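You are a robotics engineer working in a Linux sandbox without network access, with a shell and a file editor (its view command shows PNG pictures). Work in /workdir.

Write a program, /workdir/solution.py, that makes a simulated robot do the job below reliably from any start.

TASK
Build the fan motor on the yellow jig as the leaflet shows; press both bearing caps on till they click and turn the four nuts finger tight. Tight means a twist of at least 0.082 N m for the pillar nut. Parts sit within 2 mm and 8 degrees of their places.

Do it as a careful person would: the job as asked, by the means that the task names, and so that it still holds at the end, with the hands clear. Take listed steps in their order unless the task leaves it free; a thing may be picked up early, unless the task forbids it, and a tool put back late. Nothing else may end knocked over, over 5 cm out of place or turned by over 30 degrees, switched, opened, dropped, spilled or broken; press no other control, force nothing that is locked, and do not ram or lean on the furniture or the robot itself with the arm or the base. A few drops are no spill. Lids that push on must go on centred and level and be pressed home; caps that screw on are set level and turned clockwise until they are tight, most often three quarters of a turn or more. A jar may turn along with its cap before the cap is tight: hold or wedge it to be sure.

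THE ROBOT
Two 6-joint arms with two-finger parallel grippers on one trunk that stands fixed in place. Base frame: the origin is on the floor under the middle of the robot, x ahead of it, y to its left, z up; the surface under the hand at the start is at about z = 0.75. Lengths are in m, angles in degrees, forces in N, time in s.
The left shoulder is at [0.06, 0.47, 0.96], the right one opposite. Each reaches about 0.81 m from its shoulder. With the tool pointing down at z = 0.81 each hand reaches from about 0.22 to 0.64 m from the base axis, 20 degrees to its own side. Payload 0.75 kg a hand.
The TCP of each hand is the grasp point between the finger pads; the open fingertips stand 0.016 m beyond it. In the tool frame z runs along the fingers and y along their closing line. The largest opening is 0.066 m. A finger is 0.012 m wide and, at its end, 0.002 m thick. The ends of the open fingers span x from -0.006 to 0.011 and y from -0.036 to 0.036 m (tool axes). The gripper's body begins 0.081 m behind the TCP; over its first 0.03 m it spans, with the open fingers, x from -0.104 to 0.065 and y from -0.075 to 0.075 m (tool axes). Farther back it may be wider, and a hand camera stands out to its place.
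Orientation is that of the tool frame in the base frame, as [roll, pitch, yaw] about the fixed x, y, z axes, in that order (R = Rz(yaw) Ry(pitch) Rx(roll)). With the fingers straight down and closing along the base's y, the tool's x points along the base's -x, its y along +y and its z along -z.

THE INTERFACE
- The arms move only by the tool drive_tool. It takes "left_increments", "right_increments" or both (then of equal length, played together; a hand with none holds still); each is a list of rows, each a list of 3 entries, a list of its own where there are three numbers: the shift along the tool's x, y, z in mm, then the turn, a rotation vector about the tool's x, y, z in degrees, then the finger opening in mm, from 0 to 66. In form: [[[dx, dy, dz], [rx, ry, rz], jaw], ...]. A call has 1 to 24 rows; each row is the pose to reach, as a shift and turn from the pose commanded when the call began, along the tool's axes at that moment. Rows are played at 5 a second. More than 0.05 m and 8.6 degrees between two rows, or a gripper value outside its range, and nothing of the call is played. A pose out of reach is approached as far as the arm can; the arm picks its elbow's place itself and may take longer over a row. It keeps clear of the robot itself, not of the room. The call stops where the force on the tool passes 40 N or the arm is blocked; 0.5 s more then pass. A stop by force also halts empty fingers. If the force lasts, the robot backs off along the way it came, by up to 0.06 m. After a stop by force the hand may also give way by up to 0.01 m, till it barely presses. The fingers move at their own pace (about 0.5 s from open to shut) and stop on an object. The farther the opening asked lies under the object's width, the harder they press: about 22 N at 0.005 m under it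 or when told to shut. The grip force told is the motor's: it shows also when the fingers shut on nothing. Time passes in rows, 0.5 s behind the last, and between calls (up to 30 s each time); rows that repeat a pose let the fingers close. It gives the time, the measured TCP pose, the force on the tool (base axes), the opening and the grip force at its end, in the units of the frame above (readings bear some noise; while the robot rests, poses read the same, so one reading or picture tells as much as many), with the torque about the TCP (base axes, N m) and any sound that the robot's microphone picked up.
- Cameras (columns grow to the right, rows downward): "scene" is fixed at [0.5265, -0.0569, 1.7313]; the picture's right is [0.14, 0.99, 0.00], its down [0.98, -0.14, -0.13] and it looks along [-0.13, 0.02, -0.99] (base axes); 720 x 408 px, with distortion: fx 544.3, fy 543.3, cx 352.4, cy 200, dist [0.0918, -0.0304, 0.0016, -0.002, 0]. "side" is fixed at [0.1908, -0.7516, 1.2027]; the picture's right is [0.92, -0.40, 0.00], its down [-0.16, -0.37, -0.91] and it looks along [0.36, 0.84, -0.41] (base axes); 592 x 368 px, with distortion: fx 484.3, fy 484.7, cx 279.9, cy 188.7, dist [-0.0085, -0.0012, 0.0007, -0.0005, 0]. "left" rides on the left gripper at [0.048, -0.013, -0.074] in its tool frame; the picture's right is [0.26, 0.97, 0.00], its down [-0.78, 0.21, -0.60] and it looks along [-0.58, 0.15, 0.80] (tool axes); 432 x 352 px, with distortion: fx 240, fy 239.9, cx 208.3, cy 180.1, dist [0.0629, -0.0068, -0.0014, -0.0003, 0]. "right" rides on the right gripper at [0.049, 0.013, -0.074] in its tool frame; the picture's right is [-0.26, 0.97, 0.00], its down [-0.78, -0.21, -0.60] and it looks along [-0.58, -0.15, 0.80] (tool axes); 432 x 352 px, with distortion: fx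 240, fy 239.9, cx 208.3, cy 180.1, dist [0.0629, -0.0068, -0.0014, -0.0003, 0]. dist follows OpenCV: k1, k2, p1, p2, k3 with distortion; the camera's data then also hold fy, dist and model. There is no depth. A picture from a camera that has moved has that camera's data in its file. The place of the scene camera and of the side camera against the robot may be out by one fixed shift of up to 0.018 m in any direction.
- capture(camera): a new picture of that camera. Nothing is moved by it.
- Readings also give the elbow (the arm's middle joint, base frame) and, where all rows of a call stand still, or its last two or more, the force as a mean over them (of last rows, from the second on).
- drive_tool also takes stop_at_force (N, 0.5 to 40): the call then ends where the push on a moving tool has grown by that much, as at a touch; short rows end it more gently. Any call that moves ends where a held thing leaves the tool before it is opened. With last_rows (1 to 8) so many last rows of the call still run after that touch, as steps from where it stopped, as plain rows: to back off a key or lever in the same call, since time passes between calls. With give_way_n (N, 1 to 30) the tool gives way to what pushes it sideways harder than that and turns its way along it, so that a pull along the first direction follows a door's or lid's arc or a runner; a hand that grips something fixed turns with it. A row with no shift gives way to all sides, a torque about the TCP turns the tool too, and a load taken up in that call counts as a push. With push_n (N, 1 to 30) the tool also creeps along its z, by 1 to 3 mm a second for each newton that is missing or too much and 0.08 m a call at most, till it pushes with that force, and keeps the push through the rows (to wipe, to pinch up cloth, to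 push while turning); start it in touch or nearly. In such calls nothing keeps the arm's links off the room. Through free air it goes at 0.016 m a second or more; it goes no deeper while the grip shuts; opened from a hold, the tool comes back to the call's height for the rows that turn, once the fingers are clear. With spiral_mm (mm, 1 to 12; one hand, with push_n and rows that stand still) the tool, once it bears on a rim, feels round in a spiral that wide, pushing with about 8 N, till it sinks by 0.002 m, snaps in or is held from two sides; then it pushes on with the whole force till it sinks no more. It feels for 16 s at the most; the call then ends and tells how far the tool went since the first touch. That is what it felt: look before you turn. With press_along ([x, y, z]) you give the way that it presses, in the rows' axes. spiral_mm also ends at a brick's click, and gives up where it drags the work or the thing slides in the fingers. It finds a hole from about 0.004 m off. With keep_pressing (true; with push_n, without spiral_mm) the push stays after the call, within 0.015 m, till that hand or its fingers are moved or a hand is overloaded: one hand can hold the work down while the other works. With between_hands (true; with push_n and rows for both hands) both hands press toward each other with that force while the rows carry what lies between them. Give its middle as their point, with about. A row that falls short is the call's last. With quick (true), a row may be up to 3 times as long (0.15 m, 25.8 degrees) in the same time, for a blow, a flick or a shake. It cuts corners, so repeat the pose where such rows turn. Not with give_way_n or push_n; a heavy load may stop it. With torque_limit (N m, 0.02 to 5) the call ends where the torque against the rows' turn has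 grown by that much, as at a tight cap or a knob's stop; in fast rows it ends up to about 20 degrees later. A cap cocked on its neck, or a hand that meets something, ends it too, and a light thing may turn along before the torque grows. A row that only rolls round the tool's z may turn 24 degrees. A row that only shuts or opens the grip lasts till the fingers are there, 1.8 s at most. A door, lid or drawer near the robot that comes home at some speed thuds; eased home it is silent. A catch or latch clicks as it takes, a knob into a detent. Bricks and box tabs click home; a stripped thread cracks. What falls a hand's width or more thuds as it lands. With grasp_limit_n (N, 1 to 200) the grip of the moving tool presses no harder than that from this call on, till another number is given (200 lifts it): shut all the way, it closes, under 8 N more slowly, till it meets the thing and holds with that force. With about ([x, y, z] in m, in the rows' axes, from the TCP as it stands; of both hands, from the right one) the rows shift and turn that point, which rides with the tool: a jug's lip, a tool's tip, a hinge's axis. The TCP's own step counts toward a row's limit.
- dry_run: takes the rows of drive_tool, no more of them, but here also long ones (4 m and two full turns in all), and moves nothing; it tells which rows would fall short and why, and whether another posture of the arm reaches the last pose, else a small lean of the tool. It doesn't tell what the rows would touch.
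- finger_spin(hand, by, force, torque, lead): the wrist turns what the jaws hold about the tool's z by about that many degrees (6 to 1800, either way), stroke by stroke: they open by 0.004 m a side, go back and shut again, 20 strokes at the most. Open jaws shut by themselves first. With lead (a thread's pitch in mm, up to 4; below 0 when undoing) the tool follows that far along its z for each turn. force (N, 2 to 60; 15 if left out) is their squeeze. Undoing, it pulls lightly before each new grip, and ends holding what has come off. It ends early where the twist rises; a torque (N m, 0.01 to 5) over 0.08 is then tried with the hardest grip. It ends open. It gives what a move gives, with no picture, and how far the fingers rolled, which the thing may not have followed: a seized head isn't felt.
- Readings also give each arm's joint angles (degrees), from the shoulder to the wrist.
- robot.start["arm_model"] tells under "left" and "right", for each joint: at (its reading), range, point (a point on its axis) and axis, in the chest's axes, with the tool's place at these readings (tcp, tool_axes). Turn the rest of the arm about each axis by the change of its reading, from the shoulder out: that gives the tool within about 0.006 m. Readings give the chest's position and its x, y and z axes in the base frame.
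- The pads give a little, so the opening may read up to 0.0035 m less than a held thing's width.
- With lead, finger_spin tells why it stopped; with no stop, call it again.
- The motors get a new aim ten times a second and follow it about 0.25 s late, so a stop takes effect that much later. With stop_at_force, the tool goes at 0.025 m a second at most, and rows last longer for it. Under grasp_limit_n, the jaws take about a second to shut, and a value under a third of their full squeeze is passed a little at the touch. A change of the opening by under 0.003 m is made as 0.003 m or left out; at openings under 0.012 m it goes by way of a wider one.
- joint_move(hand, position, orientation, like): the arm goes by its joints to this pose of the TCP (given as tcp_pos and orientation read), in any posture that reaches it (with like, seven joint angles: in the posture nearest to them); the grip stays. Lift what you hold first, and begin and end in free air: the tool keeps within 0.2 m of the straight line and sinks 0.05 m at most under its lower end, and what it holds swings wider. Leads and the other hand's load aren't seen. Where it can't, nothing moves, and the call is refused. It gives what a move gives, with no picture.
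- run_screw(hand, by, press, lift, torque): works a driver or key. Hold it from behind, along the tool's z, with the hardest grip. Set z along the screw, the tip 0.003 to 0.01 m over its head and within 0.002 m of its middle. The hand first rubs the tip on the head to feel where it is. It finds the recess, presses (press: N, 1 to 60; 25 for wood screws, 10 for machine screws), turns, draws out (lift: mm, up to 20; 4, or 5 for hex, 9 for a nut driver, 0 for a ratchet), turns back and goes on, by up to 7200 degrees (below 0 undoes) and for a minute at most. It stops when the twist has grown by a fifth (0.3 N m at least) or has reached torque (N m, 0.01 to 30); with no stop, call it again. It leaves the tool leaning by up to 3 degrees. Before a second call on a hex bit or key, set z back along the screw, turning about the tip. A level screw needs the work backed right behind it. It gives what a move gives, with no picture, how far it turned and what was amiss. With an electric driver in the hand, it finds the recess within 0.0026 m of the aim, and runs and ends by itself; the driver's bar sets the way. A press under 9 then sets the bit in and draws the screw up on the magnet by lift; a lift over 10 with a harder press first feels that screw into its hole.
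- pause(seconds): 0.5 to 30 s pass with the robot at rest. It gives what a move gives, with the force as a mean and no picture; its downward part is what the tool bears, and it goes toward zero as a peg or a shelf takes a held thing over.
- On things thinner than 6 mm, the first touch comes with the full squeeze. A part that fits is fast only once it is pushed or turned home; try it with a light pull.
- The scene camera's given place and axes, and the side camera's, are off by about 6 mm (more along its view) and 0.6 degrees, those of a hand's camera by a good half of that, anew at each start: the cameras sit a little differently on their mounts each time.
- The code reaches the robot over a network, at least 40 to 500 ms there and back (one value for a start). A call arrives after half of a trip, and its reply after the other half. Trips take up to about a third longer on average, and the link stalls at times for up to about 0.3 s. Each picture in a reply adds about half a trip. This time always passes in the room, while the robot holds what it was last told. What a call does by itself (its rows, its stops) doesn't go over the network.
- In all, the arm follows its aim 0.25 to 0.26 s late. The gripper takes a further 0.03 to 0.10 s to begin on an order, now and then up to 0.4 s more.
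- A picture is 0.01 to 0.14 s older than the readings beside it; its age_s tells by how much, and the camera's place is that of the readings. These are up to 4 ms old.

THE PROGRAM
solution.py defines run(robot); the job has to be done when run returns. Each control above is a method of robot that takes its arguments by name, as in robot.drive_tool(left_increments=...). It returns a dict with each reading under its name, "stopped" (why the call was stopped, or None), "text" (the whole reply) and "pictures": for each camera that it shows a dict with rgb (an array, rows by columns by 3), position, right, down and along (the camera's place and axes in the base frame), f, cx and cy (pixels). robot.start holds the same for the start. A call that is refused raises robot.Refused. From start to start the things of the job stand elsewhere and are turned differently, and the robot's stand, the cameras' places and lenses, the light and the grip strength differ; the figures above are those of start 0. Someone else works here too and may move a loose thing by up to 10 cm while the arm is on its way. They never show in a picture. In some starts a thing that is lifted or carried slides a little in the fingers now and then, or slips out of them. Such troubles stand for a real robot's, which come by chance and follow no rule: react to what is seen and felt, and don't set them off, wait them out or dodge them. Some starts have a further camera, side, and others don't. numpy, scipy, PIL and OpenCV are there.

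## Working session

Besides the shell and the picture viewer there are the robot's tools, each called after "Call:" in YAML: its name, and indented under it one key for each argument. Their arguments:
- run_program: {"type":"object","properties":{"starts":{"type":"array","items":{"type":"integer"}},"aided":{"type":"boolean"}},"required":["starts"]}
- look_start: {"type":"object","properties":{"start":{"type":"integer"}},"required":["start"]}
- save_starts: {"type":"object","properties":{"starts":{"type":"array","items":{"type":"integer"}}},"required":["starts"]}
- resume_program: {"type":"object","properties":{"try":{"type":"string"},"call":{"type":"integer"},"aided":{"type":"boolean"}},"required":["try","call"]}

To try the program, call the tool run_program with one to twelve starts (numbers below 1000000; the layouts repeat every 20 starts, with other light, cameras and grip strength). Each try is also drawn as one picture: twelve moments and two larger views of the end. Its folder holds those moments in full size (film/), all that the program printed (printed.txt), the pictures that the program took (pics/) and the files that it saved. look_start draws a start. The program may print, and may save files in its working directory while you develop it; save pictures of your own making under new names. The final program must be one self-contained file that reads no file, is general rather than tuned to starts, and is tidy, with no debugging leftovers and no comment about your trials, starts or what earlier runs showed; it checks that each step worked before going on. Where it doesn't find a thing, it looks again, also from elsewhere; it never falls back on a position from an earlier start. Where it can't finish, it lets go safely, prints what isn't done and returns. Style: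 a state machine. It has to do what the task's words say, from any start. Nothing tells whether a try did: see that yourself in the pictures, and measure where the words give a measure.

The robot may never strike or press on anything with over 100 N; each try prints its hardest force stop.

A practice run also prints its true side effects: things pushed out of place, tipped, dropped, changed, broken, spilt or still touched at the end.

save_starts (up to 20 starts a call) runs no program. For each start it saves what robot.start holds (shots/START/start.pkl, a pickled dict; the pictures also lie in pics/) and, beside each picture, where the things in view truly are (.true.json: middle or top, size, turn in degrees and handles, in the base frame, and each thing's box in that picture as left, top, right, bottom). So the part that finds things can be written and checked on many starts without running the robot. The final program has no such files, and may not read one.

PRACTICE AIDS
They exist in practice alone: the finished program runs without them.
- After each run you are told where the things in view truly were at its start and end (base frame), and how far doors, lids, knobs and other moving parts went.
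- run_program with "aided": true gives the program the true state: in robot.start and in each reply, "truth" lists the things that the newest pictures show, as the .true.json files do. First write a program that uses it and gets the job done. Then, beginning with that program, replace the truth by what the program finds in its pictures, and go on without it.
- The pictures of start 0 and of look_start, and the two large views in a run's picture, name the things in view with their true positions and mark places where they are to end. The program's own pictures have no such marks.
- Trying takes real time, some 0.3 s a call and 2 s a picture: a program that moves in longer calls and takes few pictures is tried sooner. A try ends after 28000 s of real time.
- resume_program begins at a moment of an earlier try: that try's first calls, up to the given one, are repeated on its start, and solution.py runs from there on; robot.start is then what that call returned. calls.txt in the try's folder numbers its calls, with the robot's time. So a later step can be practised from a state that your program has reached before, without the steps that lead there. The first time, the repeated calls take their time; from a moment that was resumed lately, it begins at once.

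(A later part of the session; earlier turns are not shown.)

```bash
cd /workdir; cat src/c_arm.py
```

```text
UPPER_ARM, FOREARM, HAND = np.array([60., 0., 300.]), 300., 199.7
CAMERA_MOUNT = {'left': ([-31.15, -24.0, 72.46], [48.5, -12.9, -72.9]),
                'right': ([-25.68, -33.4, 100.8], [48.5, 12.9, -73.6])}
OPEN = 66.
SAG = np.array([0, .13, .07, .08, .1, 0])
FRICTION, LOAD_FRICTION = np.array([.17, 0, .3, .15, .15, .15]), np.array([0, .095, 0, 0, 0, 0])
STIFFNESS = np.array([.75, 4.6, 4., 1.36, .65, .18])
PRESS_STIFFNESS = np.array([1.5, 4.3, 4.2, 1.4, 1.2, 1.])
NUDGES = np.stack(np.meshgrid(*[np.linspace(-1.5, 1.5, 7)] * 3), -1).reshape(-1, 3)
# The errors of an arm's readings: six joint offsets, then a shift and a turn at the tool, and the same at the bench.
USUAL_ERRORS = np.r_[[0] * 6, -2.45, [0] * 11]
ERROR_SPREAD = np.r_[.7, .3, .5, 2.5, 2.5, 2.5, .6, .6, .6, .3, .3, .3, 10, 10, 5, .3, .3, 2.5]
STRAY = np.diag(np.r_[[.5] * 3, [.15] * 3] ** 2)
PIVOT = np.array([500., 0., 760.])
TO_DEGREES = np.diag(np.r_[1, 1, 1, np.degrees([1, 1, 1])])


def finger_edges(side):
    m = np.array([1, side, 1])
    return (Shape().line([10.9, 0, 16.1] * m, [1, 0, 16.1] * m, 14)
            .line([10.9, 1.63, 16.1] * m, [19.5, 23.74, -30] * m, 40)
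            .line([1, 0, 16.1] * m, [-19.05, 5.47, -40] * m, 40))


def skin(sections, step):
    """Points on a solid whose cross-sections (z, x0, x1, y0, y1) are rectangles."""
    sections, points = np.array(sections, float), []
    for z in np.linspace(sections[0, 0], sections[-1, 0], int(np.ptp(sections[:, 0]) / step) + 2):
        x0, x1, y0, y1 = (np.interp(z, sections[:, 0], column) for column in sections.T[1:])
        x, y = np.meshgrid(*(np.linspace(a, b, int((b - a) / step) + 2) for a, b in ((x0, x1), (y0, y1))))
        rim = (x == x0) | (x == x1) | (y == y0) | (y == y1) | (z == sections[-1, 0])
        points.append(np.c_[x[rim], y[rim], np.full(rim.sum(), z)])
    return np.concatenate(points)


FINGER = [(-72, -18, 18, 7.5, 25), (-52, -24, 28, 7, 26), (-44, -21.5, 30, 6.7, 26), (-36, -18.5, 27.5, 6, 24.6),
          (16.1, 1, 10.9, 0, 1.6)]
FINGER_SKIN = skin(FINGER, 2.5)
HAND_SKIN = np.r_[skin([(-115, -28, 28, -76, 76), (-72, -20, 20, -72, 72)], 6),
                  skin([(-98, 20, 68, -28, 28), (-68, 38, 62, -26, 26)], 6),
                  skin([(-150, -105, -28, -28, 28), (-95, -105, -55, -28, 28)], 8),
                  skin([(-240, -35, 35, -35, 35), (-115, -30, 30, -30, 30)], 10)]
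PINCH = np.array([5.9, 0, 14.])


def finger_solid(side):
    m = np.array([1, side, 1])
    blade = [[11.5, -.6, 16.7], [.4, -.6, 16.7], [11.5, 2.2, 16.7], [.4, 2.2, 16.7], [22.3, 5.7, -40], [22.3, 28.5, -40],
             [-20.5, 4.9, -40], [-20.5, 27, -40], [-27, 7, -60], [-27, 27, -60], [21, 8, -72], [21, 28, -72]]
    knee = [[x, y, z] for x, z in ((21, -34), (30, -43), (32, -50), (28, -58), (15, -62), (15, -36)) for y in (6, 28)]
    return Shape().hull(blade * m).hull(knee * m)


FINGERS = {side: finger_solid(side) for side in (1, -1)}


def fingers(tool, gap):
    return [Body(FINGERS[s], p=(0, s * gap / 2, 0), parent=tool) for s in (1, -1)]


def hand_skin(gap, load=None):
    """Points on a hand and on what it holds, in the tool's frame."""
    finger = FINGER_SKIN + [0, gap / 2, 0]
    held = np.zeros((0, 3))
    if load is not None:
        held = np.r_[load.shape.points, [[0, 0, load.shape.slabs[:, 5].min()]]] @ load.R.T + load.p
    return np.r_[finger, finger * [1, -1, 1], HAND_SKIN, held]


def clearance(R, p, points, bodies, least=25.):
    """The least distance between some bodies and these points of a hand at a pose."""
    X = points @ R.T + p
    for body in bodies:
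        A, b = body.world()
        slabs = body.shape.slabs
        if X[:, 2].min() < b[2] + slabs[:, 6].max() + 40 * (1 - A[2, 2]) + least:
            P = (X - b) @ A
            wide = (np.abs(slabs[:, :2]).max(1) + slabs[:, 2]).max() + least
            near = (np.abs(P[:, 0]) < wide) & (np.abs(P[:, 1]) < wide) & (P[:, 2] < slabs[:, 6].max() + least)
            least = body.shape.distance(P[near]).min(initial=least)
    return least


class Trouble(Exception):
    """Something hasn't gone as it should."""


class Lost(Trouble):
    """A part isn't where it should be."""


class Slip(Lost):
    """What the fingers held has left them."""


class Arm:
    """One arm: its kinematics, what the camera has shown of their errors, and moves that allow for its friction."""
    just_driven = None

    def __init__(self, robot, name):
        self.robot, self.name = robot, name
        self.side = 1 if name == 'right' else -1
        self.shoulder = np.array([60., -470. * self.side, 960.])
        self.errors, self.doubt = USUAL_ERRORS, np.diag(ERROR_SPREAD ** 2)
        self.marks, self.stray = [], np.zeros(6)
        self.jaw, self.load, self.weight, self.clicks = OPEN, None, 0., 0
        self.take(robot.start)
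        self.goal = self.aim = self.q
        self.sense, self.trim, self.way = np.zeros(6), np.zeros((2, 6)), np.zeros(6)
        self.told_mount = self.mount_in(robot.start['pictures'][name])
        self.mount = self.find_mount(robot.start['pictures'][name])

    def forward(self, q):
        """The tool's axes and place at these joint angles, and their slopes (mm and degrees per degree)."""
        s = self.side
        R1 = Rz(s * q[0])
        R3 = R1 @ Ry(q[1] + q[2])
        elbow = self.shoulder + R1 @ Ry(q[1]) @ UPPER_ARM
        wrist = elbow + R3[:, 2] * FOREARM
        R5 = R3 @ Rz(s * q[3]) @ Ry(q[4])
        p = wrist + R5[:, 2] * HAND
        axes = np.array([s * UP, R1[:, 1], R1[:, 1], s * R3[:, 2], R5[:, 1], s * R5[:, 2]])
        levers = p - np.array([self.shoulder, self.shoulder, elbow, wrist, wrist, wrist])
        return R5 @ Rz(s * q[5]), p, np.c_[np.radians(np.cross(axes, levers)), axes].T

    def inverse(self, R, p):
        """The joint angles for a pose; beyond the reach, those of the stretched arm."""
        w = p - R[:, 2] * HAND - self.shoulder
        a, b = np.linalg.norm(UPPER_ARM), FOREARM
        bend = np.arccos(np.clip((w @ w - a * a - b * b) / (2 * a * b), -1, 1))
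        crook = np.arctan2(UPPER_ARM[0], UPPER_ARM[2])
        q1 = np.degrees(np.arctan2(np.hypot(*w[:2]), w[2]) - np.arctan2(b * np.sin(bend), a + b * np.cos(bend)) - crook)
        q2 = np.degrees(bend + crook)
        M = (Rz(bearing(w)) @ Ry(q1 + q2)).T @ R
        return np.array([self.side * bearing(w), q1, q2, self.side * bearing(M[:, 2]), slant(M),
                         self.side * bearing([-M[2, 0], M[2, 1]])])

    def take(self, reply):
        """Note the readings of a reply."""
        n = self.name
        self.read(np.delete(reply[n + '_joint angles'], 2),
                  Rot.from_euler('xyz', reply[n + '_orientation'], degrees=True).as_matrix(),
                  np.array(reply[n + '_tcp_pos']) * 1000)
        self.gap = reply[n + '_finger_gap'] * 1000
        self.force = np.array(reply.get(n + '_mean force', reply[n + '_wrist_force']))
        self.torque = np.array(reply[n + '_wrist_torque'])
        self.clicks += any(sound in str(reply.get('heard')) for sound in ('snap', 'click'))

    def read(self, q, R, p):
        A, b, J = self.forward(q)
        self.q = q + np.linalg.solve(J.T @ J + np.eye(6), J.T @ np.r_[p - b, to_rv(R @ A.T)])

    def pose(self, q=None):
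        """Where the tool truly is at these joint readings."""
        e, bench = self.errors, rv(self.errors[15:])
        R, p, _ = self.forward((self.q if q is None else q) + e[:6])
        return (rv(self.stray[3:]) @ bench @ R @ rv(e[9:12]),
                bench @ (p + R @ e[6:9] - PIVOT) + PIVOT + e[12:15] + self.stray[:3])

    def joints(self, R, p):
        """The joint readings at which the tool truly has this pose."""
        e, bench = self.errors, rv(self.errors[15:])
        A = bench.T @ rv(self.stray[3:]).T @ R @ rv(e[9:12]).T
        return self.inverse(A, bench.T @ (p - PIVOT - e[12:15] - self.stray[:3]) + PIVOT - A @ e[6:9]) - e[:6]

    def slopes(self, q):
        """How the tool's true pose changes with each of the errors."""
        R, p, J = self.forward(q + self.errors[:6])
        none, one = np.zeros((3, 3)), np.eye(3)
        return np.c_[J, np.block([[R, none, one, np.radians(np.cross(one, p - PIVOT)).T], [none, R, none, one]])]

    def surprise(self, q, tool):
        """How far a tool frame that was seen lies from where the readings put it."""
        R, p = self.pose(q)
        return np.r_[tool.p - p, to_rv(tool.R @ R.T)]

    def command(self, q, sense):
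        """The command that brings the joints to q against gravity and, in the sense that they move, friction."""
        load = -self.forward(q)[2][2]
        trim = self.trim[0] * (1 - sense) / 2 + self.trim[1] * (1 + sense) / 2
        give = self.weight * np.degrees(load) / 1000 / STIFFNESS
        return q - load * SAG - give + (FRICTION + np.abs(load) * LOAD_FRICTION + .35 * np.abs(give)) * sense - trim

    def head_for(self, q):
        self.sense = np.clip(self.sense + (q - self.goal) / .08, -1, 1)
        self.goal = q
        return self.command(q, self.sense)

    def retrim(self):
        """Allow for what the joints, in the sense that they moved, have ended off their goal."""
        self.trim[(self.sense > 0) * 1, range(6)] += np.clip(self.q - self.goal, -.5, .5) * .3
        self.trim = np.clip(self.trim, -.8, .8)

    def miss(self, R, p, point=PINCH):
        """How far a point of the tool is from where a pose would have it."""
        A, b = self.pose()
        return A @ point + b - R @ point - p

    def strain(self, q):
        """How far the shoulder's command has to lead it to raise the arm here."""
        return (q - self.command(q, -np.ones(6)))[1] - self.trim[0, 1]

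    def jump(self, q):
        """A short move through free air by an absolute command, which is more exact than rows are."""
        aim = self.head_for(q)
        R, p, _ = self.forward(aim)
        try:
            self.take(self.robot.joint_move(hand=self.name, position=list(p / 1000), like=list(np.insert(aim, 2, 0)),
                                            orientation=list(Rot.from_matrix(R).as_euler('xyz', degrees=True))))
            self.aim, Arm.just_driven = aim, None
        except self.robot.Refused:
            self.follow([q])

    def halt(self):
        """Stay where the arm has got to."""
        self.goal, self.aim, self.sense = self.q, self.q, np.zeros(6)
        self.jump(self.q)

    def way_down(self, q, height, point):
        """The joints' travel that sinks a point by this height, with a slight turn so that no joint stands still."""
        R, _, J = self.forward(q)
        ways = np.c_[-height * UP - np.cross(np.radians(NUDGES), R @ point), NUDGES] @ np.linalg.inv(J).T
        lively = np.minimum(np.abs(ways) / [.25, .4, .5, .7, .7, .3], 1).min(1)
        way = ways[np.argmax(lively - .15 * np.linalg.norm(NUDGES, axis=1))]
        return way / max(np.abs(way).max() / 10, 1)

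    def settle(self, R, p, across, along, point=PINCH, height=8):
        """Come down on a pose, again if need be, till a point of the tool is this near to its place. Returns the miss."""
        if np.linalg.norm(self.pose()[1] - p) > height + 8:
            self.go(R, p + (height + 3) * UP, pace=10)
        shift = np.zeros(3)
        for k in range(4):
            q = self.joints(R, p + shift)
            way = self.way_down(q, height, point)
            self.jump(q - way)
            self.jump(q)
            miss = self.miss(R, p, point)
            if np.hypot(*miss[:2]) < across and abs(miss[2]) < along:
                break
            self.retrim()
            shift -= np.clip(miss, -4, 4) * (.65 if k == 0 else .35)
        self.way = way / height
        return miss

    def sink(self, depth):
        """Go on down the way that the arm has settled, so that no joint turns back."""
        self.follow([self.goal + self.way * d for d in np.linspace(0, depth, int(depth / 3) + 2)[1:]])

    def drive(self, aims, jaws=None, **options):
        """Play joint commands, one a row."""
        jaws = np.broadcast_to(self.jaw if jaws is None else jaws, len(aims))
        for k in range(0, len(aims), 24):
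            A, b, _ = self.forward(self.aim)
            poses = [self.forward(q)[:2] for q in aims[k:k + 24]]
            rows = [[list(A.T @ (p - b)), list(to_rv(A.T @ R)), float(jaw)] for (R, p), jaw in zip(poses, jaws[k:])]
            reply = self.robot.drive_tool(**{self.name + '_increments': rows}, **options)
            self.take(reply)
            self.aim, self.jaw, Arm.just_driven = aims[k + len(rows) - 1], rows[-1][2], self
            if reply['stopped'] or np.abs(self.q - self.aim).max() > 9:
                self.halt()
                why = str(reply['stopped'])
                raise (Slip if 'left the tool' in why else Trouble)(f'the {self.name} arm stopped short: {why}')

    def follow(self, path, jaws=None, **options):
        """Go through these joint readings, one a row, with each joint's friction taken up ahead of it."""
        aims = [self.head_for(q) for q in path]
        rows, openings, last = [], [], self.aim
        for q, jaw in zip(aims, np.broadcast_to(self.jaw if jaws is None else jaws, len(aims))):
            n = self.rows_between(last, q, 44, 7.5)
            rows += [last + (q - last) * (k + 1) / n for k in range(n)]
            openings += [jaw] * n
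            last = q
        self.drive(rows, openings, **options)

    def rows_between(self, q0, q1, mm, degrees):
        rates = [self.forward(q)[2] @ (q1 - q0) for q in np.linspace(q0, q1, 1 if np.abs(q1 - q0).max() < 5 else 5)]
        return int(max(max(np.linalg.norm(r[:3]) / mm, np.linalg.norm(r[3:]) / degrees) for r in rates)) + 1

    def line(self, R, p, pace, start=None):
        """Joint readings along a straight way to a pose, at pace mm a row, slowing toward the end."""
        A, b = start or self.pose(self.goal)
        turn = to_rv(R @ A.T)
        n = int(max(np.linalg.norm(p - b) / pace, np.linalg.norm(turn) / min(pace, 6))) + 1
        steps = np.r_[np.ones(n - 1), .6, .3, .1]
        return [self.joints(rv(turn * t) @ A, b + (p - b) * t) for t in np.cumsum(steps) / steps.sum()]

    def go(self, R, p, pace=12, jaw=None):
        self.follow(self.line(R, p, pace), jaw)

    def swing(self, q0, q1):
        """Joint readings along a steady turn of the joints, slowing toward the end."""
        steps = np.r_[.5, np.ones(self.rows_between(q0, q1, 32, 7) - 1), .6, .3, .1]
        return [q0 + (q1 - q0) * t for t in np.cumsum(steps) / steps.sum()]

    def grip(self, jaw, **options):
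        self.drive([self.aim] * 2, jaw, **options)

    def mount_in(self, pic):
        """The camera's axes and place against the tool's readings, as a picture's data give them."""
        R, p, _ = self.forward(self.q)
        return R.T @ camera_axes(pic), R.T @ (np.array(pic['position']) * 1000 - p)

    def find_mount(self, pic):
        """Where the camera truly sits on the gripper, from the open fingers in its picture."""
        camera = Frame(rv(CAMERA_MOUNT[self.name][0]), CAMERA_MOUNT[self.name][1]).loosen(4, .35)
        sightings = [(View(pic, camera), [Body(finger_edges(s), p=(0, s * self.gap / 2, 0)) for s in (1, -1)])]
        search(sightings, camera)
        fit(sightings, [camera], spans=(4, 3, 2, 1.5))
        return camera.fix()

    def look(self):
        """A view from the hand's camera. Its data also tell how far the joints have crept since the last readings."""
        pic = self.robot.capture(camera=self.name)['pictures'][self.name]
        if Arm.just_driven is self:
            self.told_mount, Arm.just_driven = self.mount_in(pic), None
        R = camera_axes(pic) @ self.told_mount[0].T
        self.read(self.q, R, np.array(pic['position']) * 1000 - R @ self.told_mount[1])
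        tool = Frame()
        view = View(pic, Frame(self.mount.R, self.mount.p, tool), fingers(tool, self.gap))
        view.tool, view.arm, view.q = tool, self, self.q
        return self.expect(view)

    def expect(self, view, spread=1):
        """Set a view's tool frame to what the readings make of it, as loose as the arm's errors are unknown."""
        slopes, keep = self.slopes(view.q), 0
        if self.marks:
            keep = np.exp(-np.linalg.norm(view.q - self.marks[-1][0]) / 60)
            slopes = slopes - keep * self.slopes(self.marks[-1][0])
        cov, to_radians = slopes @ self.doubt @ slopes.T + (1.25 - keep ** 2) * STRAY, np.linalg.inv(TO_DEGREES)
        view.tool.R, view.tool.p = self.pose(view.q)
        view.tool.believe(to_radians @ cov @ to_radians * spread ** 2)
        return view

    def learn(self, view):
        """Fit the errors to the poses that the camera has shown; what is left over at the newest is kept as well."""
        self.marks = [mark for mark in self.marks if np.linalg.norm(mark[0] - view.q) > 8][-24:] + [(view.q, view.tool)]
        self.stray = np.zeros(6)
        for leniency in (np.inf, 40, 20):
            H, g = np.diag(ERROR_SPREAD ** -2), (USUAL_ERRORS - self.errors) / ERROR_SPREAD ** 2
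            for q, tool in self.marks:
                miss, slopes = self.surprise(q, tool), self.slopes(q)
                info = np.linalg.inv(TO_DEGREES @ tool.cov @ TO_DEGREES + STRAY)
                gain = slopes.T @ info / (1 + miss @ info @ miss / leniency)
                H, g = H + gain @ slopes, g + gain @ miss
            self.doubt = np.linalg.inv(H)
            self.errors = self.errors + self.doubt @ g
        self.stray = self.surprise(view.q, view.tool)
```

```bash
cd /workdir; cat dev/wrap.py dev/brief.py dev/nuts.py
```

```text
"""dev wrapper round core.Job: logs, overlays, checkpoints"""
import pickle,sys,os,time,glob,traceback,builtins
from core import *
import core
np.set_printoptions(precision=2,suppress=True,linewidth=220)
def log(*a): builtins.print(*a,file=open('log.txt','a'))
class Tap:
    def __init__(s,robot,n=0): s.r=robot; s.n=n; s.start=robot.start; s.Refused=robot.Refused; s.clock=0
    def __getstate__(s): return dict(n=s.n,clock=s.clock)
    def __setstate__(s,d): s.__dict__.update(d)
    def __getattr__(s,k):
        if k.startswith('__') or k in('r','n','clock'): raise AttributeError(k)
        f=getattr(s.r,k)
        def g(**kw):
            try: o=f(**kw)
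            except s.Refused as e:
                s.n+=COUNT_REFUSED; builtins.print(s.n,k,'REFUSED',str(e)[:150],file=open('trace.txt','a')); raise
            s.n+=1
            if k!='capture':
                s.clock=o['clock']
                extra=[l for l in o['text'].split('\n') if not l.startswith(('clock','left_','right_','chest','stops so','stopped in','left joints','right joints'))]
                n=kw.get('hand') or ('left' if 'left_increments' in kw else 'right')
                builtins.print(s.n,k[:5],n[0],len(kw.get(n+'_increments',())),o['clock'],np.array(o[n+'_tcp_pos'])*1000,o[n+'_joint angles'],o[n+'_wrist_force'],o[n+'_wrist_torque'][2],o[n+'_finger_gap'],file=open('trace.txt','a'))
                s.__dict__.setdefault('rec',[]).append((o[n+'_wrist_torque'][2],o[n+'_finger_gap']*1000))
                if extra or o['stopped']: log('   !!',s.n,k,str(o['stopped'])[:120],str(extra)[:300])
            return o
        return g
COUNT_REFUSED=1
def draw(view,bodies,others=(),s=2,crop=None,gamma=.7,span=2,flip=True):
    im=cv2.resize((255*(view.rgb[...,::-1]/255.)**gamma).astype(np.uint8),None,fx=s,fy=s,interpolation=cv2.INTER_CUBIC)
    if bodies:
      e=Edges(view,bodies,others).seek(span); r=e.misses()
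      for uv,w,m in zip(e.uv,e.weight/np.maximum(e.share,1e-6),r):
        c=(0,255,0) if w>.3 and abs(m)<.7 else ((0,255,255) if w>.3 else (255,0,255))
        cv2.circle(im,tuple(np.round((uv+.5)*s-.5).astype(int)),0 if s<3 else 1,c,-1)
    if crop is not None:
        x,y,w,h=[int(v*s) for v in crop]; x=max(0,min(x,im.shape[1]-w)); y=max(0,min(y,im.shape[0]-h)); im=im[y:y+h,x:x+w]
    return np.ascontiguousarray(im[::-1,::-1]) if flip else im
View.__getstate__=lambda s:{k:v for k,v in s.__dict__.items() if k not in('img','gx','gy','nearest','tint','likenesses')}
def _set(s,d):
    s.__dict__.update(d); View.__init__(s,dict(rgb=s.rgb,f=s.focal[0],fy=s.focal[1],cx=s.centre[0],cy=s.centre[1],dist=s.dist),s.frame,s.screens)
View.__setstate__=_set
_settle=Arm.settle
def settle(a,*x,**k):
    n=a.robot.n; m=_settle(a,*x,**k); log('   ',a.robot.n,'settle',a.name[0],a.robot.n-n,m); return m
Arm.settle=settle
_sink=Arm.sink
def sink(a,d):
    p=a.pose()[1]; _sink(a,d); log('   ',a.robot.n,'sink',round(d,1),a.pose()[1]-p,'F',a.force)
Arm.sink=sink
def say(*a): log('>>>',*a); (builtins.print(*a) if 'is done' not in str(a) else None)
core.print=say
class Dev(Job):
    keep=True
    def see(s,arms,*loose):
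        before=[(b.R.copy(),b.p.copy()) for b in loose]
        os.makedirs('see',exist_ok=True)
        views=super().see(arms,*loose); T=s.bench.things; J=s.bench.jig.p
        t='    %d see'%s.robot.n
        for v in views:
            e=Edges(v,T).seek(1.5); d=v.tool.offset(); t+=' %s %.2f/%d sur %s %.1f'%(v.arm.name[0],*e.agreement(),d[:3].round(1),np.degrees(np.linalg.norm(d[3:])))
        for b,(R,p) in zip(loose,before):
            t+=' | %s %.2f %.2f %d moved %s %s at %s %s'%(b.name,*resemblance(views,b,T),(b.p-p).round(1),to_rv(b.R@R.T).round(0),(b.world()[1]-J).round(1),to_rv(b.world()[0]).round(0))
        log(t); s.last=views
        if s.keep: cv2.imwrite('see/%04d.jpg'%s.robot.n,np.hstack([draw(v,T) for v in views]),[1,88])
        return views
    def advance(s):
        if s.state in(State.CHOOSE,State.FIT,State.TIGHTEN,State.THREAD,State.RUN_DOWN,State.RECOVER,State.PRESS,State.CHECK):
            s.last=None; os.makedirs('st',exist_ok=True); pickle.dump(s,open('st/%d.pkl'%s.robot.n,'wb'))
        log(s.robot.n,'t=%d'%s.robot.clock,s.state.name,s.done,STEPS[min(s.done,18)].name)
        was=s.state; r=super().advance()
        if was is State.CHOOSE and r is State.PICK: p=s.plan; log('    plan %.2f'%p.score,p.arm.name,p.part.p,p.tilt,round(p.take),round(p.give),p.spot)
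        if was in(State.SURVEY,State.FIND) and s.bench: log('    map',s.bench.jig.p,round(bearing(s.bench.jig.R[:,0]),1),s.bench.mat.p,s.bench.mat_half,'missing',s.bench.missing(),[(b.name,*b.p.round().astype(int).tolist()[:2]) for b in s.bench.loose()])
        if s.done>=getattr(s,'until',99): return None
        return r
    def wrench(s):
        g=s.stroke; s.robot.rec=[]; r=super().wrench(); R=np.array(s.robot.rec[1:-1]).reshape(-1,2).T; log('   ',s.robot.n,'wrench',g.arm.name[0],np.round(g[1:]),'idle',round(s.idle,2),r,R[0],R[1].round(1)); return r
    def rehearse(s):
        r=super().rehearse(); log('   ',s.robot.n,'rehearsed',s.stroke.arm.name[0],np.round(s.stroke[1:]),s.stroke.arm.trim.ravel()); return r
    def straddle(s):
        log('   ',s.robot.n,'straddle',s.stroke.arm.miss(*s.nut_pose(s.stroke.first))); super().straddle()
    def let_go(s,arm,jaw):
        log('   ',s.robot.n,'release at',round(s.held_height(),1),'low',s.step.low,arm.force); super().let_go(arm,jaw)
    def sight_nut(s,h):
        super().sight_nut(h); log('   ',s.robot.n,'nut height',round(s.plan.part.p[2],2),round(bearing(s.plan.part.R[:,0])%60),np.round(resemblance(s.last,s.plan.part,s.bench.things),2),'jig',s.bench.jig.p[:2],round(bearing(s.bench.jig.R[:,0]),1))
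    def wiggle(s,p,*a):
        h=s.held_height(); super().wiggle(p,*a); log('   ',s.robot.n,'wiggled',round(h,1),'->',round(s.held_height(),1),s.plan.arm.force)
def go(robot,run=None,call=None,until=99,state=None):
    if run:
        j=pickle.load(open(glob.glob('/workdir/runs/%s*'%run)[0]+'/st/%d.pkl'%call,'rb')); t=j.robot; t.r,t.start,t.Refused=robot,robot.start,robot.Refused
        for b in j.bench.things: b.shape=KINDS[b.name].shape
        if 'built' in j.bench.__dict__:
            for b in j.bench.__dict__.pop('built')[1:]: b.move_to(j.bench.jig)
        if state: j.state=State[state]
    else: j=Dev(Tap(robot))
    j.until=until
    try: j.run()
    except Exception: log(traceback.format_exc()); builtins.print(traceback.format_exc()[-700:])
    builtins.print('END',j.robot.n,j.robot.clock,'done',j.done)
def load(robot,run,call):
    j=pickle.load(open(glob.glob('/workdir/runs/%s*'%run)[0]+'/st/%d.pkl'%call,'rb')); t=j.robot; t.r,t.start,t.Refused=robot,robot.start,robot.Refused
    for b in j.bench.things: b.shape=KINDS[b.name].shape
    return j
"""compact view of a log: brief.py run [from [to]]"""
import sys,re,glob
def short(l):
    l=l.strip(); l=re.sub(r'\s+',' ',l); l=l.replace('[ ','[').replace(' ]',']').replace('-0. ','0 ').replace('-0.]','0]'); l=re.sub(r'(\d)\.([ \]])',r'\1\2',l)
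    return l.replace('moved ','mv').replace('sur ','').replace(' see ',' ')
if __name__=='__main__':
  a=int(sys.argv[2]) if len(sys.argv)>2 else 0; b=int(sys.argv[3]) if len(sys.argv)>3 else 1e9; n=0
  for l in open(glob.glob('/workdir/runs/'+sys.argv[1].replace('_','_start')+'/log.txt')[0]):
    m=re.match(r'\s*(!! )?(\d+) ',l); n=int(m.group(2)) if m else n
    if a<=n<=b: print(short(l)[:230])
import glob,re,sys
for f in sorted(sum([glob.glob('runs/%s*/log.txt'%r) for r in sys.argv[1:]],[])):
    print(f.split('/')[1]); out=''; on=False
    for l in open(f):
        m=re.match(r'(\d+) t=\d+ (\w+) (\d+) nut',l)
        if m:
            on=True
            if m.group(2)=='CHOOSE': print(out) if out else 0; out=' %s@%s'%(m.group(3),m.group(1))
            if m.group(2)=='RECOVER': out+=' REC'
        if not on: continue
        m=re.search(r'release at ([\d.]+)',l)
        if m: out+=' rel'+m.group(1)+':'
        m=re.search(r'nut height ([\d.]+)',l)
        if m: out+=' %.1f'%(float(m.group(1))-80)
        if 'wiggled' in l: out+=' wg'
        if 'left the tool' in l and '!!' in l: out+='!'
        m=re.search(r'wrench (\w).*(True|False)',l)
        if m: out+=' '+m.group(2)[0]
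    print(out)
```

```bash
cd /workdir; cat src/f_map.py; python3 dev/nuts.py 054
```

```text
TABLE_HEIGHT, TRAY_HEIGHT = 750., 8.
CELL = 2.
GRID = np.stack(np.meshgrid(np.arange(220, 760, CELL), np.arange(-520, 520, CELL), indexing='ij'), -1)


def tints(view):
    """Each pixel's colour against the mat's, which is the commonest blue of the first picture of a camera."""
    if not hasattr(view, 'tint'):
        c = np.log(view.img + 8) @ np.float32([[1 / 3, 1, -.5], [1 / 3, 0, 1], [1 / 3, -1, -.5]])
        owner = getattr(view, 'arm', view)
        if not hasattr(owner, 'mat_colour'):
            owner.mat_colour = np.median(c[c[..., 1] < np.percentile(c[..., 1], 2) + .15], axis=0)
        view.tint = c - owner.mat_colour
    return view.tint


def likeness(view, colour):
    """How near each pixel is to a colour, from 0 to 1."""
    if colour not in view.likenesses:
        d = (tints(view) - np.float32(colour)) / np.float32([.45, .14 + .16 * colour[1], .04 + .03 * colour[1]])
        view.likenesses[colour] = np.exp(-.5 * (d * d).sum(2))
    return view.likenesses[colour]


def from_above(view, image, z):
    """A picture as it would lie on the grid at this height; 0 where the camera doesn't see."""
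    C = view.local(np.dstack([GRID, np.full(GRID.shape[:2], z)]))
    return view.sample(image, view.pixels(C)) * (C[..., 2] > 30)


def ring_mean(plan, r0, r1):
    n = int(r1 / CELL) + 1
    r = np.hypot(*np.mgrid[-n:n + 1, -n:n + 1]) * CELL
    kernel = np.clip(np.minimum(r - r0, r1 - r) / CELL + .8, 0, 1)
    return cv2.filter2D(plan, -1, kernel / kernel.sum())


def peaks(score, radius, least, most):
    """The places of the highest maxima of a score on the grid."""
    size = 2 * int(radius / CELL) + 1
    cells = np.argwhere((score == cv2.dilate(score, np.ones((size, size)))) & (score > least))
    return [GRID[i, j] for i, j in sorted(cells, key=lambda c: -score[c[0], c[1]])[:most]]


def guess_jig(view):
    """Roughly where a view shows a yellow block with blue around it."""
    z, jig = TABLE_HEIGHT + TRAY_HEIGHT, KINDS['jig']
    yellow = ring_mean(from_above(view, likeness(view, jig.colour), z + JIG_TOP / 3), 0, 50)
    blue = ring_mean(from_above(view, likeness(view, (0, 0, 0)), z), 70, 100)
    return [np.r_[xy, z] for xy in peaks(yellow * np.minimum(blue * 4, 1), 60, .2, 1)]


def patch_points(body):
    r0, r1, z = KINDS[body.name].patch
    R, p = body.world()
    r, a = np.meshgrid(np.sqrt(np.linspace(r0 ** 2, r1 ** 2, 4)), np.arange(16) * np.pi / 8)
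    return np.c_[(r * np.cos(a)).ravel(), (r * np.sin(a)).ravel(), np.full(r.size, z)] @ R.T + p


def resemblance(views, body, things):
    """How well the pictures bear a body out: the shares of its edges and of its colour, and the pixels of edge in view."""
    others = [b for b in things if b is not body]
    edges, colour, X = np.zeros(2), [], patch_points(body)
    for view in views:
        share, length = Edges(view, [body], others).seek(1.5).agreement()
        edges += share * length, length
        uv = view.project(X)
        uv = uv[view.inside(uv) & view.clear(X, others)]
        if len(uv):
            colour += list(view.sample(likeness(view, KINDS[body.name].colour), uv))
    return edges[0] / max(edges[1], 1), np.mean(colour) if colour else 0., edges[1]


def credit(views, body, things):
    """From 0 to 1: how sure it is that the pictures show this body."""
    edges, colour, length = resemblance(views, body, things)
    return edges * min(colour / .4, 1) ** .7 * min(length / 50, 1)


def stand_loose(body, shift):
    """Let a fit slide and turn a part on its floor."""
    return body.loosen((shift, shift, .01), (.01, .01, 3 * shift if KINDS[body.name].period else .01))


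def try_out(view, name, p, things, shift, lean=.01):
    """The body of a kind, near a place and turned any way, that fits a view best."""
    period, bodies = KINDS[name].period, []
    for yaw in np.arange(0, period or 1, 22.5):
        body = make(name, p, Rz(yaw)).loosen(shift, (lean, lean, 10 if period else .01))
        search([(view, [body])], body, things, tries=80 if lean < 1 else 400)
        found = fit([(view, [body])], [body], things, spans=(2.5, 1.5))[0]
        bodies.append((np.prod(found.agreement()) / (found.agreement()[1] + 30), body))
    return max(bodies, key=lambda b: b[0])[1].fix()


def make(name, p, R=None):
    return Body(KINDS[name].shape, R, p, name=name)


class Bench:
    """What is known of the mat, the jig and the parts."""

    def __init__(self, p):
        self.jig = Body(KINDS['jig'].shape, p=p, name='jig')
        self.things, self.stands = [self.jig], []
        self.mat = Frame(p=p)
        self.mat_half = np.zeros(2)

    def outline(self, views):
        """Find the mat's rectangle: the blue that reaches the jig."""
        z = self.jig.p[2]
        blue = np.any([from_above(v, likeness(v, (0, 0, 0)), z) > .45 for v in views], axis=0)
        labels = cv2.connectedComponents(cv2.morphologyEx(np.uint8(blue), cv2.MORPH_OPEN, np.ones((4, 4))))[1]
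        near = np.bincount(labels[np.linalg.norm(GRID - self.jig.p[:2], axis=2) < 110])
        mat = np.isin(labels, 1 + np.nonzero(near[1:] > 60)[0])
        if mat.any():
            centre, size, turn = cv2.minAreaRect(np.float32(GRID[mat]))
            self.mat = Frame(Rz(wrap(turn, 90)), (*centre, z))
            self.mat_half = np.roll(size, int(round((turn - wrap(turn, 90)) / 90))) / 2

    def off_mat(self, xy):
        """How far these places lie outside the mat; below 0 on it."""
        return (np.abs((xy - self.mat.p[:2]) @ self.mat.R[:2, :2]) - self.mat_half).max(-1)

    def floor(self, xy):
        return self.jig.p[2] - TRAY_HEIGHT * (self.off_mat(xy) > 0)

    def anchor(self, views, jigs):
        """Fix the jig between the places where the hands' views have it, and the views against it."""
        self.jig.p = np.r_[np.mean([jig.p[:2] for jig in jigs], axis=0), self.jig.p[2]]
        self.jig.R = Rz(wrap(bearing(jigs[0].R[:, 0]), 90))
        for view, jig in zip(views, jigs):
            turn = self.jig.R @ Rz(90 * round((bearing(jig.R[:, 0]) - bearing(self.jig.R[:, 0])) / 90)) @ jig.R.T
            view.tool.R, view.tool.p = turn @ view.tool.R, turn @ (view.tool.p - jig.p) + self.jig.p
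        self.jig.loosen((40, 40, 5), (.01, .01, 20))
        fit([(view, [self.jig]) for view in views], [self.jig] + [view.tool for view in views], spans=(3, 3, 2, 1.5))
        self.jig.fix()

    def built(self):
        return [b for b in self.things if self.jig in b.chain()]

    def loose(self, name=None):
        return [b for b in self.things if b.parent is None and b is not self.jig and name in (None, b.name)]

    def obstacles(self, but=None):
        return [b for b in self.built() + self.loose() + self.stands if b is not but]

    def shaken(self):
        """The jig, freed for a fit as far as work on it may have moved it."""
        return self.jig.loosen((1.2, 1.2, .01), (.01, .01, 1.5))

    def drop(self, body):
        self.things = [b for b in self.things if b is not body]

    def forget(self, views, least):
        """Drop the loose parts that aren't where these views should show them."""
        for body in self.loose():
            if resemblance(views, body, self.things)[2] > 40 and credit(views, body, self.things) < least:
                self.drop(body)

    def notice_gaps(self, views):
        """Drop the loose parts in whose place these views show the bare mat."""
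        for body, view in product(self.loose(), views):
            X = patch_points(body)
            if body in self.things and view.inside(view.project(X)).all() and view.local(X)[:, 2].min() > 30:
                bare = view.sample(likeness(view, (0, 0, 0)), view.project(X))
                if np.mean(bare > .5) > .7 and resemblance([view], body, self.things)[0] < .3:
                    print(f'a {body.name} has been moved')
                    self.drop(body)

    def missing(self):
        return [name for name, kind in KINDS.items() if sum(b.name == name for b in self.things) < kind.count]

    def berths(self, name, astray):
        """Where a part may be: its floor, the height of its underside, and the region of the grid.
        One that has gone astray may stand anywhere on the mat, on the table or on a large thing."""
        z, off = self.jig.p[2], self.off_mat(GRID)
        floors = [(z, off < 0)] * bool(KINDS[name].stand)
        floors.append((z - TRAY_HEIGHT, (off > 12) & (GRID[..., 0] < self.mat.p[0] + 40)))
        for body in self.things:
            if KINDS[body.name].period == 90 and KINDS[name].period != 90:
                (R, p), slab = body.world(), body.shape.slabs[0]
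                floors.append((p[2] + slab[6], np.abs((GRID - p[:2]) @ R[:2, :2]).max(2) < slab[2]))
        others = [(floor, floor + FOOT.get(name, 0), region) for floor, region in floors if astray and name != 'armature']
        return [(z, z + KINDS[name].stand, off < 0)] + others

    def hints(self, view, name, floor, z, region):
        """The vacant places where a view shows the colour of a kind."""
        kind = KINDS[name]
        r0, r1, height = kind.patch
        plan = from_above(view, likeness(view, kind.colour), z + height)
        score = ring_mean(plan, r0, r1) - .7 * ring_mean(plan, kind.radius + 4, kind.radius + 10)
        places = [np.r_[xy, z] for xy in peaks(cv2.GaussianBlur(score, (0, 0), 1.2) * region, kind.radius * 1.5, .1, 14)]
        return [p for p in places if self.vacant(view, make(name, p), floor)][:kind.count + 2]

    def discover(self, views, names, astray=False):
        """Add the parts of these kinds that some views show and that aren't known yet."""
        guesses = []
        for name in names:
            for berth in self.berths(name, astray):
                sure = []
                for view in views:
                    for hint in self.hints(view, name, *berth):
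                        if any(np.linalg.norm(p - hint) < 12 for p in sure):
                            continue
                        body = try_out(view, name, hint, self.things, (4.5, 4.5, .01))
                        if credit([view], body, self.things) > .25:
                            fit([(v, [body]) for v in views], [stand_loose(body, 3)], self.things, spans=(2.5, 1.5))
                            guesses.append((credit(views, body.fix(), self.things), body, view, berth[0]))
                            sure += [body.p] if guesses[-1][0] > .55 else []
        for score, body, view, floor in sorted(guesses, key=lambda g: -g[0]):
            if score > .42 and body.name in self.missing() and self.vacant(view, body, floor):
                self.things.append(body)
                if body.name == 'armature':
                    self.stands.append(Body(ARMATURE_BLOCK, p=np.r_[body.p[:2], floor]))

    def vacant(self, view, body, floor):
        """Whether nothing that is known accounts for the place where a view shows this body over a floor."""
        X = patch_points(body)
        rays = X - view.frame.world()[1]
        behind = X + rays * (np.maximum(X[:, 2:] - floor - .5, 0) / np.maximum(-rays[:, 2:], 20))
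        return view.clear(behind, self.things).mean() > .6 and view.inside(view.project(X)).mean() > .6

    def adjust(self, views):
        """Fit the loose parts and some views together."""
        bodies = [stand_loose(b, 3) for b in self.loose()]
        fit([(v, self.things) for v in views], bodies + [v.tool for v in views], spans=(3, 2.5, 2, 1.5))
        for b in bodies:
            b.fix()

    def complete(self, views, astray=False):
        """Look for the missing parts, the large ones first."""
        for least in (10, 0, 0):
            self.discover(views, [name for name in self.missing() if KINDS[name].radius > least], astray)
054_start122
 15@577 REC
 15@582 rel91.5: 11.7 10.9 10.1 9.2 8.4 7.6 6.9 6.8 F 6.8 T 6.8 T 6.8
 16@743 REC
 16@748 rel92.0: 11.2 REC 10.5 10.4 9.8 9.1 REC REC
 16@868
 16@905 wg wg wg REC wg wg wg REC wg REC
054_start126
 15@650 wg rel91.7: 11.4 10.7 10.1 9.3 8.6 7.8 7.0 7.1 T 7.1 T 7.0
 16@784 wg rel91.8: 11.3 10.8 10.0 9.2 8.4 7.7 6.9 6.8 T 6.9 T 6.9
 17@915 wg rel91.8: 10.8 REC REC
 17@993
 17@1028 wg rel91.8: 10.7 10.3 9.5 8.7 8.0 7.1 6.3 6.2 F 6.3 T 6.2 T 6.3
 18@1172 REC
054_start129
 15@637 rel91.7: 11.8 11.1 10.3 9.5 8.7 7.9 7.2 7.1 F 7.1 T 7.1 T 7.1
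 16@766 rel91.7: 11.4 10.8 10.0 9.2 8.4 7.6 6.9 6.9 F 6.9 T 7.0 T 7.0
 17@955 rel90.6: 11.2 10.7 9.9 9.0 8.4 7.5 6.6 6.8 T 6.7 T 6.8
 18@1112 rel91.9: 11.5 10.9 10.1 9.3 8.5 7.7 6.9 6.8 T 6.8 T 6.8
054_start132
 15@558 rel91.3: 11.6 10.8 10.1! 9.3 8.6 7.9 7.0 6.8 F 7.0 T 6.9 T 6.8
 16@699 REC
 16@704 rel91.4: 11.6 10.9 10.0 9.2 8.4 7.7 7.0 7.0 T 6.9 T 6.9
 17@822 rel91.3: 12.6 11.6! 11.0 10.2 9.5 8.6 7.5 7.5 F 7.4 T 7.5 T 7.5
 18@971 rel91.6: 11.8 11.1 10.2 9.5 8.7 7.9 7.2 7.1 T 7.0 T 7.0
054_start133

054_start134
 15@608 rel91.5: 11.4 10.8 10.0 9.3 8.4 7.7 7.0 7.0 F 7.0 F 6.9 T 6.9 T 6.9
 16@782 REC
 16@787 rel91.5: 12.2 11.2 10.4 9.4 8.7 7.8 7.0 7.0 T 6.9 T 7.0
 17@918 rel91.3: 11.8 10.8 9.8 9.1 8.3 7.5 6.7 6.7 F 6.6 F 6.7 T 6.6 T 6.7
 18@1078 rel91.4: 11.7 11.1 10.3 9.5 8.8 7.9 7.2 7.2 T 7.1 T 7.1
054_start135
 15@554 REC
 15@559 rel90.7: 12.2 11.1 10.4 9.9 8.9 8.0 7.3 7.2 F 7.1 T 7.1 T 7.0
 16@717 REC
 16@722 rel91.5: 11.5 11.0 10.2 9.5 8.6 8.0 7.2 7.1 T 7.1 T 7.2
 17@852 rel92.5: 12.5 11.7 10.9 10.1 9.3 8.5 7.7 7.6 T 7.6 T 7.7
 18@992 rel92.5: 12.0 11.2 10.5 9.6 8.8 8.0 7.3 7.3 T 7.3 T 7.2
054_start136
 15@602 rel91.1: 11.5 10.8 10.0 9.2 8.2 7.6 6.8 6.8 F 6.8 T 6.8 T 6.8
 16@780 REC
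 16@785 rel92.0: 12.4 11.5 10.7 9.8 9.0 8.3 7.5 7.5 F 7.5 T 7.5 T 7.4
 17@924 rel91.6: 12.0 11.5 10.9 9.9 9.3 8.2 7.4 7.4 F 7.4 T 7.4 T 7.3
 18@1062 wg rel91.6: 12.4 11.8 10.9 10.2 9.4 8.6 7.8 7.8 T 7.7 T 7.8
054_start137
 15@572 REC
 15@577 rel91.3: 10.7 9.9 9.1 8.4 7.6 6.9 6.1 6.1 F 6.2 T 6.1 T 6.2
 16@717 REC
 16@722 rel91.5: 11.4 10.7 9.8 9.0 8.2 7.3 6.8 6.7 T 6.6 T 6.6
 17@848 REC
 17@853 rel90.6: 10.7 10.2 9.4 8.6 7.8 7.0 6.2 6.2 T 6.1 T 6.2
 18@1001 rel91.3: 11.2 10.4 9.6 8.9 8.1 7.3 6.5 6.3 T 6.3 T 6.3
054_start138
 15@566 REC
 15@571 rel89.4: 11.6 10.6 9.8 9.0 8.2 7.4 6.6 6.5 T 6.5 T 6.5
 16@755 REC
 16@760 rel90.9: 11.4 10.6 9.7 8.9 8.2 7.3 6.7 6.7 F 6.6 T 6.7 T 6.8
 17@896 REC
 17@901 wg rel92.0: 11.8 11.0 10.2 9.4 8.6 7.8 6.9 6.9 F 6.8 T 6.9 T 6.8
 18@1049 rel91.0: 11.4 10.8 10.0 9.2 8.3 7.5 6.8 6.7 T 6.7 T 6.7
054_start139
 15@531 rel90.9: 11.3 10.5 9.8 8.8 8.0 7.2 6.5 6.4 F 6.4 T 6.4 T 6.5
 16@678 wg rel91.9: 11.4 10.8 9.9 9.0 8.3 7.5 6.8 6.8 T 6.8 T 6.8
 17@801 rel90.7: 11.4 10.7 9.8 8.9 8.1 7.3 6.4 6.4 F 6.4 T 6.4 T 6.3
 18@949 rel90.9: 11.3 10.5 9.7 9.1 8.2 7.5 6.6 6.6 T 6.7 T 6.7
054_start140
 15@572 rel91.6: 12.0 11.0 10.1 9.3! 8.6 7.9 7.0 6.7 F 6.9 T 7.0 T 6.9
 16@718 REC
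 16@723 rel91.2: 11.8 10.9 10.1 9.3 8.5 7.7 7.1 7.2 F 7.1 T 7.0 T 7.1
 17@868 rel91.5: 12.2 11.5 10.8 10.0 9.1 8.2 7.5 7.3 T 7.4 T 7.4
 18@1024 rel92.5: 12.3 11.5 10.6 9.8 9.0 8.2 7.4 7.3 T 7.2 T 7.3
```

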